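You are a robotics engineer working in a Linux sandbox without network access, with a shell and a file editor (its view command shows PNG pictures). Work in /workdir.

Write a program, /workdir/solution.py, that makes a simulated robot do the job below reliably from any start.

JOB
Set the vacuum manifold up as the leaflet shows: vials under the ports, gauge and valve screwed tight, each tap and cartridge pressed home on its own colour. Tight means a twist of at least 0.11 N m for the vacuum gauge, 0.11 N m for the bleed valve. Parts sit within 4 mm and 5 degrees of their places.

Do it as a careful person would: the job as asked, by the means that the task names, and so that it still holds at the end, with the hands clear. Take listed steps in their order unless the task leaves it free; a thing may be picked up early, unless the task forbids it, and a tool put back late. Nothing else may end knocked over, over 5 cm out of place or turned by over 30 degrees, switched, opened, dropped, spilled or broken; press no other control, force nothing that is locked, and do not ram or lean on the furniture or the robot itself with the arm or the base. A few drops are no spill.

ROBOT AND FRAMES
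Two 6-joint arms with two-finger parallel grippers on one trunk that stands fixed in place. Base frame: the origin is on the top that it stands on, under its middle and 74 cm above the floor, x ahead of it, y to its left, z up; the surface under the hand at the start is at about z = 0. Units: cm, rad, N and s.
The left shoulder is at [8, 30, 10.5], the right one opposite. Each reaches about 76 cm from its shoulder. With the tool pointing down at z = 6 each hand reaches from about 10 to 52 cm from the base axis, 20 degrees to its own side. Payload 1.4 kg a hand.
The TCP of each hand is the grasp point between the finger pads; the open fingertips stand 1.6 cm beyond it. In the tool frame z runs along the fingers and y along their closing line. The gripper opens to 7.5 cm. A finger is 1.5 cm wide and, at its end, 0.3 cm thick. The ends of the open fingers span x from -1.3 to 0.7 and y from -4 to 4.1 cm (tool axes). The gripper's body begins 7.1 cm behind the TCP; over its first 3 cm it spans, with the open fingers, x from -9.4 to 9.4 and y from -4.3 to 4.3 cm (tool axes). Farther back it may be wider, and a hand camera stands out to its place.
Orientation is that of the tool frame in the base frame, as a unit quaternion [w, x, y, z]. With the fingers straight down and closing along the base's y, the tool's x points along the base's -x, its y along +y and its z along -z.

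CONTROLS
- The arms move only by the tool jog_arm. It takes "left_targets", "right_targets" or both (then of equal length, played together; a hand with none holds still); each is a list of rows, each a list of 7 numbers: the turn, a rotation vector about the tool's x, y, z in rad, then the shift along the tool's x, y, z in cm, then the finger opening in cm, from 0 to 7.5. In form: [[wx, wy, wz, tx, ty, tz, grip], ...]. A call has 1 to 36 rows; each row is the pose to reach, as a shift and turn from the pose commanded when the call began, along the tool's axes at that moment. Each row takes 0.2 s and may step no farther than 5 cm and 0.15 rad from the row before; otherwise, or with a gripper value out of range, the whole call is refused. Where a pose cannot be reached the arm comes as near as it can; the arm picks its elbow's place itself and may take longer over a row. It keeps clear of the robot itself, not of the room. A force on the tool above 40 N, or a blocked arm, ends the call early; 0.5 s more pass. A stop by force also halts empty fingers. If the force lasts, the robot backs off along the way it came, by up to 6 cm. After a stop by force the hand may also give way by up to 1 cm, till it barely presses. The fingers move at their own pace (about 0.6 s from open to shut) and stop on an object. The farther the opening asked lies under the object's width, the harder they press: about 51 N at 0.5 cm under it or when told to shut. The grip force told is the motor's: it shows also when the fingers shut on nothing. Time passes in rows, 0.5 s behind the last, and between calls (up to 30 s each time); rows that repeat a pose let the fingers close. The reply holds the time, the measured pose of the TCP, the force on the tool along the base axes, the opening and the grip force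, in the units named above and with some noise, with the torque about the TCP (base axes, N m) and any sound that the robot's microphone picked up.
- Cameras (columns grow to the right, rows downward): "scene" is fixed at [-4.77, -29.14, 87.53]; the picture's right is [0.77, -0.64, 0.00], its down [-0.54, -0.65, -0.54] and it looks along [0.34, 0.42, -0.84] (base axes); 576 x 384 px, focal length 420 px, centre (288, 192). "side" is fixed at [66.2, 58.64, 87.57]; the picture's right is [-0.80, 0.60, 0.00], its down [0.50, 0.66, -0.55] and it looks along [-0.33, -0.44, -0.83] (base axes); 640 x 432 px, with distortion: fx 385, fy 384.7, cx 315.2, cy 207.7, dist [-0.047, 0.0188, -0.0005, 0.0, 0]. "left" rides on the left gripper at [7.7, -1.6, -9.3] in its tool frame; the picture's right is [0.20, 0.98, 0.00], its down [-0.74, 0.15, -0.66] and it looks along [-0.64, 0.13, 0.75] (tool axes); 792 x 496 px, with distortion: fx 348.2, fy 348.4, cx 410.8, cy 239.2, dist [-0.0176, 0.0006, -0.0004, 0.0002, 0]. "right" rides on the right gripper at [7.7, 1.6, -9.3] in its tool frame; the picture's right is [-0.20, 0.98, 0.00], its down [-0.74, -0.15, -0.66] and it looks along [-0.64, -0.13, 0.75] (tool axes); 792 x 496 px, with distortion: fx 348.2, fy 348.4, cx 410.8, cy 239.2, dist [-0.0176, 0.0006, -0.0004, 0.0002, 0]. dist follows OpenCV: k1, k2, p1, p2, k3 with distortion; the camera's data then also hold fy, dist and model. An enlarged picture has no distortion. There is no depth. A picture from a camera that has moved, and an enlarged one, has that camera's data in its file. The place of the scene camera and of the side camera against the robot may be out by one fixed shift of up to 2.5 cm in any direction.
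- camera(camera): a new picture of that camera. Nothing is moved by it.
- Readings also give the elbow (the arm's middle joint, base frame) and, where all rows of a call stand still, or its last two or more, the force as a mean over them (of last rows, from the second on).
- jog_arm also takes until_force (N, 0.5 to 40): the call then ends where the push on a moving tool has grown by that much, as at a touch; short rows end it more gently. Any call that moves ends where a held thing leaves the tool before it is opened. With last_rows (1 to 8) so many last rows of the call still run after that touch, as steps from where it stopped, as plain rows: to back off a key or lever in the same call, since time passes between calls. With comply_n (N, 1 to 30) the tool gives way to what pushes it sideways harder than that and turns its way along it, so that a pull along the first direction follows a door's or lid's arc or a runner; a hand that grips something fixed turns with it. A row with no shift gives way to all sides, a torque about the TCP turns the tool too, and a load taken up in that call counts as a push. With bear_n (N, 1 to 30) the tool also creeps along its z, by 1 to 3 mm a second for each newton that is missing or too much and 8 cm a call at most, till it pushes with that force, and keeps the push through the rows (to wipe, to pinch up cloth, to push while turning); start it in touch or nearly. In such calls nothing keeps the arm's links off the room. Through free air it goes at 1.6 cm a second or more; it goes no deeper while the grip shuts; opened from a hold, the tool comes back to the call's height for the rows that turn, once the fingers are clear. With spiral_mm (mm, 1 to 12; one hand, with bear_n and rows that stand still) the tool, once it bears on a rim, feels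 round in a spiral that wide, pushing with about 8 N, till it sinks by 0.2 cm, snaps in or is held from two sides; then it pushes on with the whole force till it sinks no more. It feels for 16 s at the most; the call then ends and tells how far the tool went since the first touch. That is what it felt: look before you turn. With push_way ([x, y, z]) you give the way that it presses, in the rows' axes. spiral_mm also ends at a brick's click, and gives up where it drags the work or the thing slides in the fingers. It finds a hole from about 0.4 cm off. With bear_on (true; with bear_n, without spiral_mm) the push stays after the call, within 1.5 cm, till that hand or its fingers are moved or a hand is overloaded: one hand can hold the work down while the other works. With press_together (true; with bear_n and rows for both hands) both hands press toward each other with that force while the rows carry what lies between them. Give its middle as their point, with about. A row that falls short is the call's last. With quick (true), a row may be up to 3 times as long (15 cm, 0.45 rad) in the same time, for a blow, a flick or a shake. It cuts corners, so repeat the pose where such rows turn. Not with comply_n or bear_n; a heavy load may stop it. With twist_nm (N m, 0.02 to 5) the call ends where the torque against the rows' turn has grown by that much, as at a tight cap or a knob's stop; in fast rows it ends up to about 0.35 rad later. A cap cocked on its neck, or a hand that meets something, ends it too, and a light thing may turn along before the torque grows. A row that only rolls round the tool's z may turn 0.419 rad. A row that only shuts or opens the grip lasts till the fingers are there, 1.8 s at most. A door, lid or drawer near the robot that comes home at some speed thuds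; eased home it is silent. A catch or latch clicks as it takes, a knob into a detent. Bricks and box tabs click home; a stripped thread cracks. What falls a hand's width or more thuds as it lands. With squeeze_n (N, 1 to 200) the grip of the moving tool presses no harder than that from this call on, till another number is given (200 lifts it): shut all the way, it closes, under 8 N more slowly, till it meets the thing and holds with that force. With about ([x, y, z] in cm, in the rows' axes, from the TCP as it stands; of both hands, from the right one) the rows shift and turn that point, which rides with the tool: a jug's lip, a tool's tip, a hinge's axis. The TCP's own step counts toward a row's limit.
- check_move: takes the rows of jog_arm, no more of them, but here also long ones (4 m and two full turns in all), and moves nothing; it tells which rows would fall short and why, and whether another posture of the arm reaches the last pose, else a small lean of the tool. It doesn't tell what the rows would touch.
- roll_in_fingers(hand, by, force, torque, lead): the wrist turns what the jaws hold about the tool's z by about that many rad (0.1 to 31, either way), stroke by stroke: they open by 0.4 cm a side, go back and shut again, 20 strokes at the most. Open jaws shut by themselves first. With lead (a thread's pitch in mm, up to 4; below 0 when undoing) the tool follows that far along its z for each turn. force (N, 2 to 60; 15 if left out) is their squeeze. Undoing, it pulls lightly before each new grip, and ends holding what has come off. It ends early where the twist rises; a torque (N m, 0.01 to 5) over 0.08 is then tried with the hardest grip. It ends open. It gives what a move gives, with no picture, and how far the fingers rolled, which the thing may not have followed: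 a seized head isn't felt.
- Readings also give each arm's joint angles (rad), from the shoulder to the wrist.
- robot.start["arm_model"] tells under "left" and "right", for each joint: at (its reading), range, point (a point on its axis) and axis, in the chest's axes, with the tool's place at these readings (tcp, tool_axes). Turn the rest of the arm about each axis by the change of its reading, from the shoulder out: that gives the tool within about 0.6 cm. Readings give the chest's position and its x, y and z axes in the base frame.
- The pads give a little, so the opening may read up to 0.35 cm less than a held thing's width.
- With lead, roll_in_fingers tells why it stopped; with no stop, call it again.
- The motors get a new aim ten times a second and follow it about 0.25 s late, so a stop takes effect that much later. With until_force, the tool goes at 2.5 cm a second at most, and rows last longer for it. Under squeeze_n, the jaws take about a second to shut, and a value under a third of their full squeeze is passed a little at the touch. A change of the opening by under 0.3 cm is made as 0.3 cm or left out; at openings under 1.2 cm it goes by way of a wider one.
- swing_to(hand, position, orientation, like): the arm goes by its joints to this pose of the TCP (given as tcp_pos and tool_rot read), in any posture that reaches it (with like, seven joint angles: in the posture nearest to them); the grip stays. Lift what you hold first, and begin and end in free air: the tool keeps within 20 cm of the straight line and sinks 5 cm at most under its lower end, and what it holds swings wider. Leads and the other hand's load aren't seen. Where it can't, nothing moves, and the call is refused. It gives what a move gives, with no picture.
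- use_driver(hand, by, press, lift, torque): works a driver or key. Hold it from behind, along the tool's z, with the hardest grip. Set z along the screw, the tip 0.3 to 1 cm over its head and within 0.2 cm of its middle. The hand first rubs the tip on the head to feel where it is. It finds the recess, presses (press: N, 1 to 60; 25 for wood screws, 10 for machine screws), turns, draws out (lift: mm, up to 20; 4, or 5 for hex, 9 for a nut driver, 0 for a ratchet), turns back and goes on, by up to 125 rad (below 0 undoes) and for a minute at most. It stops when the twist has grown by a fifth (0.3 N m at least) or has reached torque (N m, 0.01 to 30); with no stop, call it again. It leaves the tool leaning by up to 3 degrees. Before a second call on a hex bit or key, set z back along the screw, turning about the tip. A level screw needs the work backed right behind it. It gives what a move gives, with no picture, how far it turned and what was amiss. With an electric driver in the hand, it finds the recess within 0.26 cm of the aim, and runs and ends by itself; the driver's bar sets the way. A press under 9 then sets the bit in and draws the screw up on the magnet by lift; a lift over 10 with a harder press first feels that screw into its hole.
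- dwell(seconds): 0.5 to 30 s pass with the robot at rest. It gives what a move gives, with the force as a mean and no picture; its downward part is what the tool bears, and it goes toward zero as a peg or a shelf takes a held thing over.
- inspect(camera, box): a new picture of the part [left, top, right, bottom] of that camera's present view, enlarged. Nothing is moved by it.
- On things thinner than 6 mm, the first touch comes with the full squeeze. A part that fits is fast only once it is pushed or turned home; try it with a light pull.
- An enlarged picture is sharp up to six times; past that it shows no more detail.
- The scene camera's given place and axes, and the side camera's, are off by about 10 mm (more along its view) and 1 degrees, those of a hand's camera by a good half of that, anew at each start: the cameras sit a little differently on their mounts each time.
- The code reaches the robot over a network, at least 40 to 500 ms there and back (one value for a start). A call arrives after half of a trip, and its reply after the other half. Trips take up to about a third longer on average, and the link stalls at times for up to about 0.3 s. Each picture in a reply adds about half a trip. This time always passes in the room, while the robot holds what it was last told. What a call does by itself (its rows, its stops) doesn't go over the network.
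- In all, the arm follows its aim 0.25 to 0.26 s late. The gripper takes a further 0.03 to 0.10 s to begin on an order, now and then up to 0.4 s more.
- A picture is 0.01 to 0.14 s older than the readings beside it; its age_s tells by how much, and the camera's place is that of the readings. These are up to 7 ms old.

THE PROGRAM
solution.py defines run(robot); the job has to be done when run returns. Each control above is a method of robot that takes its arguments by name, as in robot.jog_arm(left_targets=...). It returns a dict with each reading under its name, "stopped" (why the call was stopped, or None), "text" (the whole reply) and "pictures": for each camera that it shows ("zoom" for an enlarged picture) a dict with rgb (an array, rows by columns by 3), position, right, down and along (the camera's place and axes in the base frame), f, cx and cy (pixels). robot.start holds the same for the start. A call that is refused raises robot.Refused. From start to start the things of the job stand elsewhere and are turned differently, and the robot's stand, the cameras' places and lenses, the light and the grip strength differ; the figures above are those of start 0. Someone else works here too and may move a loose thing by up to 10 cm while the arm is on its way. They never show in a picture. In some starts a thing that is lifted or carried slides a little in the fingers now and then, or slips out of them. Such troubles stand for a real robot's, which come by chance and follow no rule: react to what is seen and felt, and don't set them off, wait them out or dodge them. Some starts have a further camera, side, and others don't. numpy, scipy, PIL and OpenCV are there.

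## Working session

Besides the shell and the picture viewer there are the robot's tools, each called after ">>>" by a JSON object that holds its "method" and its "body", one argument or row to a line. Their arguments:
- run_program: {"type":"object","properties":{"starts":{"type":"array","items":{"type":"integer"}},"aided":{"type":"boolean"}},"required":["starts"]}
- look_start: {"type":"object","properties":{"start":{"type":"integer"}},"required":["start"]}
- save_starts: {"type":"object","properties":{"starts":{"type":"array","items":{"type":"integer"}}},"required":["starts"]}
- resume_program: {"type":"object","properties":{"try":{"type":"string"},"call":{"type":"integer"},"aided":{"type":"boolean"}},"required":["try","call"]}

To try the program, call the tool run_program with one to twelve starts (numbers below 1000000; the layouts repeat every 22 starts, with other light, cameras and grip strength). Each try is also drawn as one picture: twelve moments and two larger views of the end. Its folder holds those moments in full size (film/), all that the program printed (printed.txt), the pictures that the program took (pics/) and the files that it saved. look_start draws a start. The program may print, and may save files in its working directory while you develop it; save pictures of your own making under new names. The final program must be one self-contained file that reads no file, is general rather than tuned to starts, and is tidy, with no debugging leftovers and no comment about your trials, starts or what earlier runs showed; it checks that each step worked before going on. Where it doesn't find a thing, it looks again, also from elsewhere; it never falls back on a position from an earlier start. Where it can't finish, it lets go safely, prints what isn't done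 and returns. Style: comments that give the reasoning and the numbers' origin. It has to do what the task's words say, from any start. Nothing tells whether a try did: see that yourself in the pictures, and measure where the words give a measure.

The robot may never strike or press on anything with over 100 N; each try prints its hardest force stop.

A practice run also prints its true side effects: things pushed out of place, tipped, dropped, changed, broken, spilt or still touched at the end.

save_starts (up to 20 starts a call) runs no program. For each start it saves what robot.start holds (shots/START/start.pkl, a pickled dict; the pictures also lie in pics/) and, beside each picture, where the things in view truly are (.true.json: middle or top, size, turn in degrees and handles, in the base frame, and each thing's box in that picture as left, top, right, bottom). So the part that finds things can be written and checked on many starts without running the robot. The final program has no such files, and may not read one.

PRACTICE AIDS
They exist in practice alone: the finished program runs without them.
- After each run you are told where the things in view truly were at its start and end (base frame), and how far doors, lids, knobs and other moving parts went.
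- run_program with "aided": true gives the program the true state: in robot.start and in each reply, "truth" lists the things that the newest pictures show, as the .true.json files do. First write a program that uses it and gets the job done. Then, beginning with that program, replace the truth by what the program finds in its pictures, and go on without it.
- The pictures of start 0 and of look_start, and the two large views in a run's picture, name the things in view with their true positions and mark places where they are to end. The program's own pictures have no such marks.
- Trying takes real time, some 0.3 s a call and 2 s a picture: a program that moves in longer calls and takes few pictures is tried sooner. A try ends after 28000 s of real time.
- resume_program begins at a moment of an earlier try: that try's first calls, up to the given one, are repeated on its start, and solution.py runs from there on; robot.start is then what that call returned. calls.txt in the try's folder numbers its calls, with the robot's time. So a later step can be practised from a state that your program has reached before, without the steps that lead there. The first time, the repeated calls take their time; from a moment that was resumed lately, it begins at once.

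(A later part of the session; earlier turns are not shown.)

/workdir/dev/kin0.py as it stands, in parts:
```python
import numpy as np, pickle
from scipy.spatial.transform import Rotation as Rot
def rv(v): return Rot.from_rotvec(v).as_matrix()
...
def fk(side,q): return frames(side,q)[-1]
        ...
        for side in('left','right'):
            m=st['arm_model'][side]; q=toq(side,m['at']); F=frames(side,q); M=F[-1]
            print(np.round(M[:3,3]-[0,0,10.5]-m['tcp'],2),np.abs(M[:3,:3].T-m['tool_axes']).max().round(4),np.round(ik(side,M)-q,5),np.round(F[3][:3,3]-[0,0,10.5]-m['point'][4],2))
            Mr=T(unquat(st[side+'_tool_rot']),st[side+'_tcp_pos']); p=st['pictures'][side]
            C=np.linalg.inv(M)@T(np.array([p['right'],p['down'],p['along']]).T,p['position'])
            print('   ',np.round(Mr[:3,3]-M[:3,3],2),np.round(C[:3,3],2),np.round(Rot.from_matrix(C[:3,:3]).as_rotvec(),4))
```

View /workdir/v/m1.png

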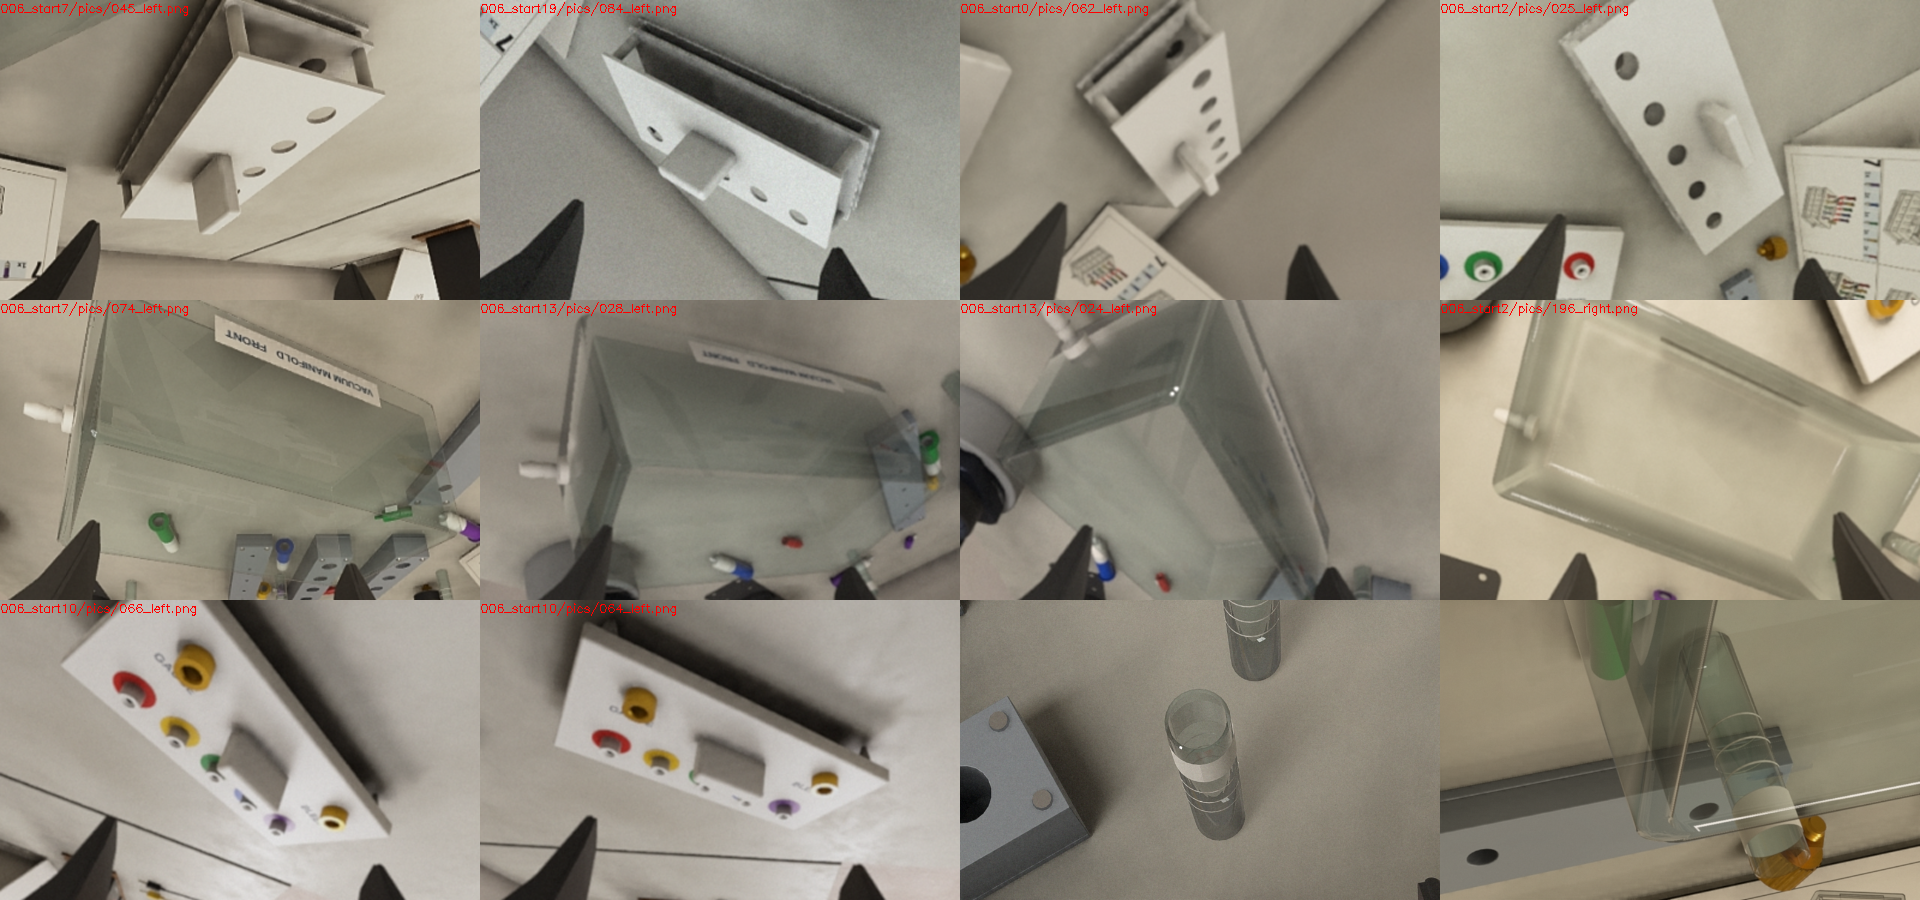

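```bash
mkdir -p /workdir/src && cd /workdir/src && cat > a_geom.py <<'E'
import os
os.environ.setdefault("OPENBLAS_NUM_THREADS", "1")      # the matrices are small: threads only cost time

import cv2
import numpy as np
from scipy.spatial.transform import Rotation

cv2.setNumThreads(1)
PI = np.pi
EX, EY, EZ = np.eye(3)
norm = np.linalg.norm


# ======================================================================================
# Poses (4 x 4, cm). A twist is [turn x y z, shift x y z]. All of it works on stacks too.
# ======================================================================================

def unit(v):
    v = np.asarray(v, float)
    return v / np.maximum(norm(v, axis=-1, keepdims=True), 1e-12)


def skew(v):
    v = np.asarray(v, float)
    S = np.zeros(v.shape[:-1] + (3, 3))
    S[..., 2, 1], S[..., 0, 2], S[..., 1, 0] = v[..., 0], v[..., 1], v[..., 2]
    return S - np.swapaxes(S, -1, -2)


def rot(v):
    """Rotation matrix of a rotation vector."""
    v = np.asarray(v, float)
    angle = norm(v, axis=-1)[..., None, None]
    S = skew(unit(v))
    return np.eye(3) + np.sin(angle) * S + (1 - np.cos(angle)) * (S @ S)


def pose(R=np.eye(3), p=(0, 0, 0)):
    R, p = np.asarray(R, float), np.asarray(p, float)
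    M = np.zeros(np.broadcast_shapes(R.shape[:-2], p.shape[:-1]) + (4, 4))
    M[..., :3, :3], M[..., :3, 3], M[..., 3, 3] = R, p, 1
    return M


def shift(*p):
    return pose(p=p[0] if len(p) == 1 else p)


def turn(axis, angle):
    return pose(rot(np.multiply.outer(angle, axis)))


def flat(x, y, yaw=0.0, z=0.0):
    return shift(x, y, z) @ turn(EZ, yaw)


def yaw_of(M):
    return np.arctan2(M[..., 1, 0], M[..., 0, 0])


def wrap(angle):
    return (angle + PI) % (2 * PI) - PI


def inv(M):
    R = np.swapaxes(M[..., :3, :3], -1, -2)
    return pose(R, -(R @ M[..., :3, 3:])[..., 0])


def apply(M, P):
    """Points (n x 3) moved by a pose, or by each of a stack of poses."""
    P = np.asarray(P, float)
    if P.ndim == 1:
        return M[..., :3, :3] @ P + M[..., :3, 3]
    return P @ np.swapaxes(M[..., :3, :3], -1, -2) + M[..., None, :3, 3]


def from_twist(v):
    v = np.asarray(v, float)
    return pose(rot(v[..., :3]), v[..., 3:])


def to_twist(M):
    turns = Rotation.from_matrix(M[..., :3, :3].reshape(-1, 3, 3)).as_rotvec()
    return np.concatenate([turns.reshape(M.shape[:-2] + (3,)), M[..., :3, 3]], -1)


def adjoint(M):
    """Takes a small twist in the frame M to the same motion in the frame that M is given in."""
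    A = np.zeros(M.shape[:-2] + (6, 6))
    A[..., :3, :3] = A[..., 3:, 3:] = M[..., :3, :3]
    A[..., 3:, :3] = skew(M[..., :3, 3]) @ M[..., :3, :3]
    return A


def frame(z, x, p=(0, 0, 0)):
    """The pose with this z axis whose x axis is as near to x as may be."""
    z = unit(z)
    y = unit(np.cross(z, x))
    return pose(np.stack(np.broadcast_arrays(np.cross(y, z), y, z), -1), p)


def angle_between(a, b):
    return np.arccos(np.clip((unit(a) * unit(b)).sum(-1), -1, 1))


def spread(turns, shifts):
    """Covariance of a twist from its standard deviations (degrees, cm), each one number or three."""
    return np.diag(np.r_[np.radians(np.broadcast_to(turns, 3)), np.broadcast_to(shifts, 3)] ** 2)


# ======================================================================================
# The arms as drawn. Lengths and limits are read off robot.start["arm_model"].
# q = base yaw, shoulder, elbow, wrist pitch, wrist yaw, roll; all zero points the arm up.
# ======================================================================================

SIDES = {"left": 1, "right": -1}
UPPER, FORE, FORE_BEND, WRIST = 26.4, 25.224, 0.2402, 7.4
TCP_OFFSET = np.array([4.4, 0, 16.63])                  # from where the last two axes cross
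LINKS = np.array([[6, 30, 10.5], [2, 0, 0], [0, 0, UPPER],
                  [-FORE * np.sin(FORE_BEND), 0, FORE * np.cos(FORE_BEND)], [0, 0, WRIST], [0, 0, 0]])
AXES = [2, 1, 1, 1, 0, 2]
Q_LOW = np.array([-2.583, -1.535, 0.035, -1.535, -1.535, -2.059])
Q_HIGH = np.array([2.583, 2.059, 3.054, 1.535, 1.535, 2.059])


def joints_of(side, reading):
    j, s = np.asarray(reading, float), SIDES[side]
    return np.array([-s * j[0], j[1], j[3], j[4], -s * (j[5] - PI / 2), -s * j[6]])


def reading_of(side, q):
    s = SIDES[side]
    return [float(v) for v in (-s * q[0], q[1], 0, q[2], q[3], PI / 2 - s * q[4], -s * q[5])]


def chain(side, q, flaws=None):
    """Frames of the six links and of the tool. flaws: a small pose error before each joint."""
    q = np.asarray(q, float)
    frames, M = [], np.eye(4)
    for j, axis in enumerate(AXES):
        step = shift(LINKS[j] * [1, SIDES[side], 1])
        J = np.zeros(q.shape[:-1] + (4, 4))
        a, b = (axis + 1) % 3, (axis + 2) % 3
        J[..., axis, axis] = J[..., 3, 3] = 1
        J[..., a, a] = J[..., b, b] = np.cos(q[..., j])
        J[..., b, a] = np.sin(q[..., j])
        J[..., a, b] = -J[..., b, a]
        M = M @ (step if flaws is None else step @ flaws[j]) @ J
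        frames.append(M)
    return frames + [M @ shift(TCP_OFFSET)]


def forward(side, q):
    return chain(side, q)[-1]


def inverse(side, M):
    """Joint angles for tool poses (elbow up) and the least room to a limit (rad; below 0: no reach)."""
    R = M[..., :3, :3]
    W = M[..., :3, 3] - R @ TCP_OFFSET - LINKS[0] * [1, SIDES[side], 1]
    yaw = np.arctan2(W[..., 1], W[..., 0])
    c, s = np.cos(yaw), np.sin(yaw)
    ahead = c[..., None] * R[..., 0, :] + s[..., None] * R[..., 1, :]      # rows of R in the arm's plane
    across = c[..., None] * R[..., 1, :] - s[..., None] * R[..., 0, :]
    swing = -np.arcsin(np.clip(across[..., 2], -1, 1))
    pitch = (np.arctan2(ahead[..., 2], R[..., 2, 2]) + 1.2) % (2 * PI) - 1.2
    roll = np.arctan2(across[..., 0], across[..., 1])
    r = np.hypot(W[..., 0], W[..., 1]) - LINKS[1, 0] - WRIST * np.sin(pitch)
    h = W[..., 2] - WRIST * np.cos(pitch)
    cos = (r * r + h * h - UPPER ** 2 - FORE ** 2) / (2 * UPPER * FORE)
    bend = np.arccos(np.clip(cos, -1, 1))
    shoulder = np.arctan2(r, h) - np.arctan2(FORE * np.sin(bend), UPPER + FORE * np.cos(bend))
    q = np.stack([yaw, shoulder, bend + FORE_BEND, pitch - shoulder - bend - FORE_BEND, swing, roll], -1)
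    room = np.minimum(q - Q_LOW, Q_HIGH - q).min(-1)
    # A nearly straight elbow, or a wrist near the base axis, makes the joints race: count both as limits.
    return q, np.minimum.reduce([room, (0.97 - cos) * 2, (np.hypot(W[..., 0], W[..., 1]) - 7) / 20])
E
cat > b_vision.py <<'E'
from a_geom import *  #dev


# ======================================================================================
# Pictures, shapes, and the fit of a shape's edges to pictures
# ======================================================================================

# Brightness and two colour differences. They are linear in R, G, B, so blur does not move an edge.
OPPONENT = np.array([[1 / 3, 1 / 3, 1 / 3], [0.7, -0.7, 0], [0.4, 0.4, -0.8]], np.float32)
LIGHT, DARK, ANY = EX, -EX, np.zeros(3)                 # what lies inside an edge, against outside


def tint(rgb):
    v = OPPONENT @ np.array(rgb, float)
    return unit([0, v[1], v[2]])


COLOURS = {"red": tint([175, 30, 30]), "yellow": tint([205, 165, 25]), "green": tint([30, 125, 60]),
           "blue": tint([25, 65, 165]), "purple": tint([105, 45, 150])}       # in the ports' order
BRASS = tint([170, 115, 20])


class Picture:
    """One picture with its camera's data. pose is the best knowledge of where the camera stood."""

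    def __init__(self, data, balance=None):
        self.rgb = data["rgb"]
        self.f, self.fy = data["f"], data.get("fy", data["f"])
        self.centre = np.array([data["cx"], data["cy"]])
        self.dist = np.array(data.get("dist", np.zeros(5)), float)
        u, _, v = np.linalg.svd(np.array([data["right"], data["down"], data["along"]]).T)
        self.given = self.pose = pose(u @ v, data["position"])
        self.size = np.array(self.rgb.shape[1::-1])
        self.balance = self.grey_balance() if balance is None else balance
        self.side = self.q = self.opening = None
        self._image = None

    def grey_balance(self):
        """Gains that make the bench, which fills most of a picture, grey."""
        px = self.rgb[::6, ::6].reshape(-1, 3).astype(float)
        grey = (px.min(1) > 0.6 * px.max(1)) & (px.max(1) < 250) & (px.mean(1) > np.percentile(px.mean(1), 40))
        middle = np.median(px[grey], 0) if grey.sum() > 50 else np.ones(3)
        return (middle.mean() / middle).astype(np.float32)

    @property
    def image(self):
        if self._image is None:
            smooth = cv2.GaussianBlur(self.rgb.astype(np.float32), (0, 0), 0.7)
            self._image = cv2.transform(smooth, OPPONENT * self.balance)
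        return self._image

    def forget(self):
        self._image = None

    def pixels(self, P):
        """Pixels of points given in the camera's frame."""
        z = np.maximum(P[..., 2], 0.3)
        x, y = np.clip(P[..., 0] / z, -3, 3), np.clip(P[..., 1] / z, -3, 3)
        k1, k2, p1, p2, _ = self.dist
        r = x * x + y * y
        g = 1 + r * (k1 + k2 * r)
        return np.stack([self.f * (x * g + 2 * p1 * x * y + p2 * (r + 2 * x * x)),
                         self.fy * (y * g + p1 * (r + 2 * y * y) + 2 * p2 * x * y)], -1) + self.centre

    def project(self, P):
        return self.pixels((np.asarray(P, float) - self.pose[:3, 3]) @ self.pose[:3, :3])

    def inside(self, uv, border=3):
        return ((uv > border) & (uv < self.size - 1 - border)).all(-1)

    def rays(self, uv):
        K = np.array([[self.f, 0, self.centre[0]], [0, self.fy, self.centre[1]], [0, 0, 1]])
        xy = cv2.undistortPoints(np.asarray(uv, float).reshape(-1, 1, 2), K, self.dist)[:, 0]
        return unit(np.c_[xy, np.ones(len(xy))] @ self.pose[:3, :3].T)

    def on_level(self, uv, z):
        d = self.rays(uv)
        return self.pose[:3, 3] + d * ((z - self.pose[2, 3]) / np.minimum(d[:, 2], -0.02))[:, None]


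def sample(image, uv):
    """The image's values at pixels uv (rows x columns x 2), interpolated."""
    return cv2.remap(image, np.ascontiguousarray(uv, np.float32), None, cv2.INTER_LINEAR,
                     borderMode=cv2.BORDER_REPLICATE)


class Solid:
    """A convex body, as the planes that bound it: normals . p <= offsets."""

    def __init__(self, normals, offsets, centre, radius):
        self.normals, self.offsets, self.centre, self.radius = normals, offsets, np.asarray(centre, float), radius

    def moved(self, M):
        normals = self.normals @ M[:3, :3].T
        return Solid(normals, self.offsets + normals @ M[:3, 3], apply(M, self.centre), self.radius)

    def gap(self, P):
        """Distance of points from the body (too small beside its corners); below 0 inside."""
        return (P @ self.normals.T - self.offsets).max(-1)

    def hides(self, P, eye, skin=0.03):
        """Which of the points lie behind the body, shrunk by skin, as seen from eye."""
        start = P @ self.normals.T - self.offsets + skin
        slope = (eye - P) @ self.normals.T
        t = -start / np.where(np.abs(slope) < 1e-9, 1e-9, slope)
        return np.where(slope < 0, t, 0).max(-1, initial=0) < np.where(slope >= 0, t, 1).min(-1, initial=1)


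def box(x, y, z):
    low, high = np.array([x, y, z], float).T
    return Solid(np.r_[np.eye(3), -np.eye(3)], np.r_[high, -low], (low + high) / 2, norm(high - low) / 2)


def cone(z0, z1, r0, r1=None, x=0.0, y=0.0, faces=16):
    """A cylinder or cut cone along z."""
    r1 = r0 if r1 is None else r1
    a = np.arange(faces) * 2 * PI / faces
    sides = unit(np.c_[np.cos(a), np.sin(a), np.full(faces, (r0 - r1) / (z1 - z0))])
    offsets = (sides * np.c_[x + r0 * np.cos(a), y + r0 * np.sin(a), np.full(faces, z0)]).sum(1)
    return Solid(np.r_[sides, [EZ, -EZ]], np.r_[offsets, z1, -z0], [x, y, (z0 + z1) / 2],
                 np.hypot((z1 - z0) / 2, max(r0, r1)))


def hull(points):
    points = np.asarray(points, float)
    planes = np.unique(ConvexHull(points).equations.round(6), axis=0)
    return Solid(planes[:, :3], -planes[:, 3], points.mean(0), norm(points - points.mean(0), axis=1).max())


def hidden(solids, P, eye, skin=0.03):
    out = np.zeros(len(P), bool)
    ray = P - eye
    length = np.maximum((ray * ray).sum(1), 1e-9)
    for s in solids:
        t = np.clip(ray @ (s.centre - eye) / length, 0, 1)
        near = np.flatnonzero(~out & (norm(eye + t[:, None] * ray - s.centre, axis=1) < s.radius))
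        if len(near):
            out[near] = s.hides(P[near], eye, skin)
    return out


# An edge is a table with a row for each point on it: place, tangent, the way out, what lies inside.
def edge_rows(P, tangent, out, look):
    return np.hstack([np.broadcast_to(v, P.shape) for v in (P, tangent, out, look)])


def line(a, b, n, out=EZ, look=ANY):
    a, b = np.array(a, float), np.array(b, float)
    return edge_rows(a + np.outer((np.arange(n) + 0.5) / n, b - a), unit(b - a), out, look)


def circle(x, y, z, r, n, look=ANY):
    a = (np.arange(n) + 0.5) * 2 * PI / n
    out = np.c_[np.cos(a), np.sin(a), np.zeros(n)]
    return edge_rows([x, y, z] + r * out, np.cross(EZ, out), out, look)


def rectangle(x, y, z, step, look=ANY, corner=0.0):
    rows = []
    for k, out in ((0, -1), (1, 1)):
        rows.append(line([x[0] + corner, y[k], z], [x[1] - corner, y[k], z], max(2, round((x[1] - x[0]) / step)),
                         out * EY, look))
        rows.append(line([x[k], y[0] + corner, z], [x[k], y[1] - corner, z], max(2, round((y[1] - y[0]) / step)),
                         out * EX, look))
    return np.vstack(rows)


def flanks(eye, z0, z1, r0, r1, n, look=ANY, x=0.0, y=0.0):
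    """The two outlines of a cone along z, as seen from eye."""
    v = eye - [x, y, z0]
    cos = (r0 + (r1 - r0) / (z1 - z0) * v[2]) / max(np.hypot(v[0], v[1]), 1e-6)
    if abs(cos) >= 0.98:
        return np.zeros((0, 12))
    rows = []
    for a in np.arctan2(v[1], v[0]) + np.arccos(cos) * np.array([-1, 1]):
        out = np.array([np.cos(a), np.sin(a), 0])
        rows.append(line([x, y, z0] + r0 * out, [x, y, z1] + r1 * out, n, out, look))
    return np.vstack(rows)


class Shape:
    """A thing's solids and edges in its own frame. curved(eye) gives the edges that depend on the view."""

    def __init__(self, solids, edges=(), curved=None):
        self.solids, self.curved = list(solids), curved
        self.edges = np.vstack([np.zeros((0, 12)), *edges])

    def seen_from(self, eye):
        rows = self.edges if self.curved is None else np.vstack([self.edges, self.curved(eye)])
        return rows[~hidden(self.solids, rows[:, :3], eye)]

    def placed(self, M):
        return [s.moved(M) for s in self.solids]


class Outline:
    """The edges of a shape at pose M that a picture should show: pixels, normals and looks."""

    def __init__(self, picture, shape, M, screens=()):
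        self.picture = picture
        rows = shape.seen_from(apply(inv(M), picture.pose[:3, 3]))
        self.all = len(rows)
        to_camera = inv(picture.pose) @ M
        P = apply(to_camera, rows[:, :3])
        keep = (P[:, 2] > 2) & picture.inside(picture.pixels(P))
        keep[keep] = ~hidden(screens, apply(M, rows[keep, :3]), picture.pose[:3, 3], -0.1)
        self.rows = rows[keep]
        self.points, self.look = self.rows[:, :3], self.rows[:, 9:]
        self.place(M)

    def place(self, M):
        to_camera = inv(self.picture.pose) @ M
        self.uv, along, out = self.picture.pixels(apply(to_camera, np.vstack(
            [self.points, self.points + 0.01 * self.rows[:, 3:6], self.points + 0.01 * self.rows[:, 6:9]]))
        ).reshape(3, -1, 2)
        normal = unit((along - self.uv)[:, ::-1] * [1, -1])
        self.normal = normal * np.where((normal * (out - self.uv)).sum(1) < 0, -1, 1)[:, None]

    def contrast(self, reach, step=0.5):
        """How well the picture shows each edge at offsets along its normal (1: a fair edge)."""
        gap = max(1, round(1 / step))
        offsets = np.arange(-round(reach / step) - gap, round(reach / step) + gap + 1) * step
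        v = sample(self.picture.image, self.uv[:, None] + offsets[:, None] * self.normal[:, None])
        change = v[:, :-2 * gap] - v[:, 2 * gap:]
        strength = np.where(self.look.any(1)[:, None], (change * self.look[:, None]).sum(2), norm(change, axis=2))
        # A fair edge steps by 5 % of the brightness round it, and by more than the grain.
        return offsets[gap:-gap], strength / (2.5 + 0.05 * v[:, gap:-gap, 0])

    def match(self, reach, faint=1.0):
        """For each point the offset (px) of the edge that it most likely is, and whether there is one."""
        offsets, c = self.contrast(reach + 0.5, max(0.5, reach / 16))
        peak = (c[:, 1:-1] >= c[:, :-2]) & (c[:, 1:-1] > c[:, 2:]) & (c[:, 1:-1] > faint)
        merit = peak * np.sqrt(np.abs(c[:, 1:-1])) * np.exp(-0.5 * (offsets[1:-1] / (0.7 * reach)) ** 2)
        k, i = np.arange(len(c)), merit.argmax(1) + 1
        a, b, d = c[k, i - 1], c[k, i], c[k, i + 1]
        fine = 0.5 * (a - d) / np.minimum(a - 2 * b + d, -1e-6) * (offsets[1] - offsets[0])
        return offsets[i] + np.clip(fine, -1, 1), peak.any(1)

    def jacobian(self, M):
        """Pixels along the normal for each unit of a twist in the shape's frame."""
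        to_camera = inv(self.picture.pose) @ M
        P = apply(to_camera, self.points)
        g = self.normal * self.picture.f / P[:, 2:]
        g = np.c_[g, -(g * P[:, :2]).sum(1) / P[:, 2]] @ to_camera[:3, :3]
        return np.c_[np.cross(self.points, g), g]


class Fit:
    """pose; info: what the pictures tell about it; seen: edge points in view; score: the share found."""

    def __init__(self, M, info, seen, score):
        self.pose, self.info, self.seen, self.score = M, info, seen, score


def fit(shape, M, pictures, prior, reaches=(8, 5, 3, 2), screens=lambda picture: (), faint=1.0, mean=None):
    """Move a shape from M till its edges lie on the pictures' edges. prior: covariance round mean (or M)."""
    mean = M if mean is None else mean
    stiffness = np.linalg.inv(prior)
    info, seen, found = np.zeros((6, 6)), 0, 0
    for n, reach in enumerate(reaches):
        if n % 2 == 0:
            outlines = [o for o in (Outline(p, shape, M, screens(p)) for p in pictures) if len(o.points) > 3]
        if not outlines:
            return Fit(M, np.zeros((6, 6)), 0, 0.0)
        J, error, seen = [], [], 0
        for o in outlines:
            o.place(M)
            offset, ok = o.match(reach, faint)
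            J.append(o.jacobian(M)[ok])
            error.append(offset[ok])
            seen += len(ok)
        J, error = np.vstack(J), np.concatenate(error)
        back, x = to_twist(inv(M) @ mean), np.zeros(6)
        # Neighbouring points err alike, so each counts as no better than 1.5 px.
        for width in np.array([2, 1.4, 1, 1, 1]) * max(0.5, reach / 4):
            weight = 1 / (1 + ((error - J @ x) / width) ** 2) ** 2 / max(1.5, reach / 2) ** 2
            info = J.T @ (J * weight[:, None])
            x = np.linalg.solve(info + stiffness, J.T @ (weight * error) + stiffness @ back)
        M = M @ from_twist(x)
        found = (np.abs(error - J @ x) < reaches[-1] / 2).sum()
    return Fit(M, info, seen, found / max(seen, 1))


def slide(shape, M, picture, reach, screens=(), faint=1.0, keep=1):
    """Poses that show the shape slid across the picture (by up to reach px) onto the best matches."""
    o = Outline(picture, shape, M, screens)
    if len(o.points) < 8:
        return [M]
    step = max(1.5, reach / 14)
    grid = np.arange(-reach, reach + 0.1, step)
    moves = np.stack(np.meshgrid(grid, grid), -1).reshape(-1, 2)
    pick = slice(None, None, max(1, len(o.points) // 150))
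    uv, normal, look = o.uv[pick] + moves[:, None], o.normal[pick] * step * 0.8, o.look[pick]
    a, b = sample(picture.image, uv - normal), sample(picture.image, uv + normal)
    c = np.where(look.any(1), ((a - b) * look).sum(2), 0.6 * norm(a - b, axis=2))
    merit = np.tanh(np.maximum(c, -2) / (2.5 + 0.025 * (a + b)[..., 0]) / (3 * faint)).mean(1)
    middle = apply(inv(picture.pose) @ M, o.points.mean(0))
    out = []
    for _ in range(keep):
        best = moves[merit.argmax()]
        merit[norm(moves - best, axis=1) < 3 * step] = -1
        out.append(shift(picture.pose[:3, :2] @ best * middle[2] / picture.f) @ M)
    return out
E
sed -i 's/^from scipy.spatial.transform import Rotation/from scipy.spatial import ConvexHull\nfrom scipy.spatial.transform import Rotation/' a_geom.py
cd ../dev && cat > t1.py <<'E'
import sys; sys.path.insert(0,'../src')
from b_vision import *
import kin0
rng=np.random.default_rng(0); Q=rng.uniform(Q_LOW,Q_HIGH,(2000,6))
for side in SIDES:
    M=forward(side,Q); print(abs(M[0]-kin0.fk(side,Q[0])).max()); q,room=inverse(side,M); ok=room>0
    print(ok.mean(),abs(forward(side,q)-M)[ok].max())
E
python3 t1.py
```

```text
7.105427357601002e-15
0.6365 6.394884621840902e-14
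7.105427357601002e-15
0.6365 9.237055564881302e-14
```

```bash
cd /workdir; ls; ls dev src runs
```

```text
dev
dump.py
dump2.py
pics
runs
shots
solution.py
src
start0
tools_montage.py
v
dev:
V.pkl
V2.pkl
__pycache__
exp0.py
kin0.py
ld.py
m1.py
m2.py
m3.py
m4.py
m5.py
m6.py
t1.py
vis0.py

runs:
003_start2
004_start0
004_start1
004_start2
004_start3
005_start1
005_start23
005_start45
006_start0
006_start10
006_start13
006_start19
006_start2
006_start7

src:
a_geom.py
b_vision.py
```

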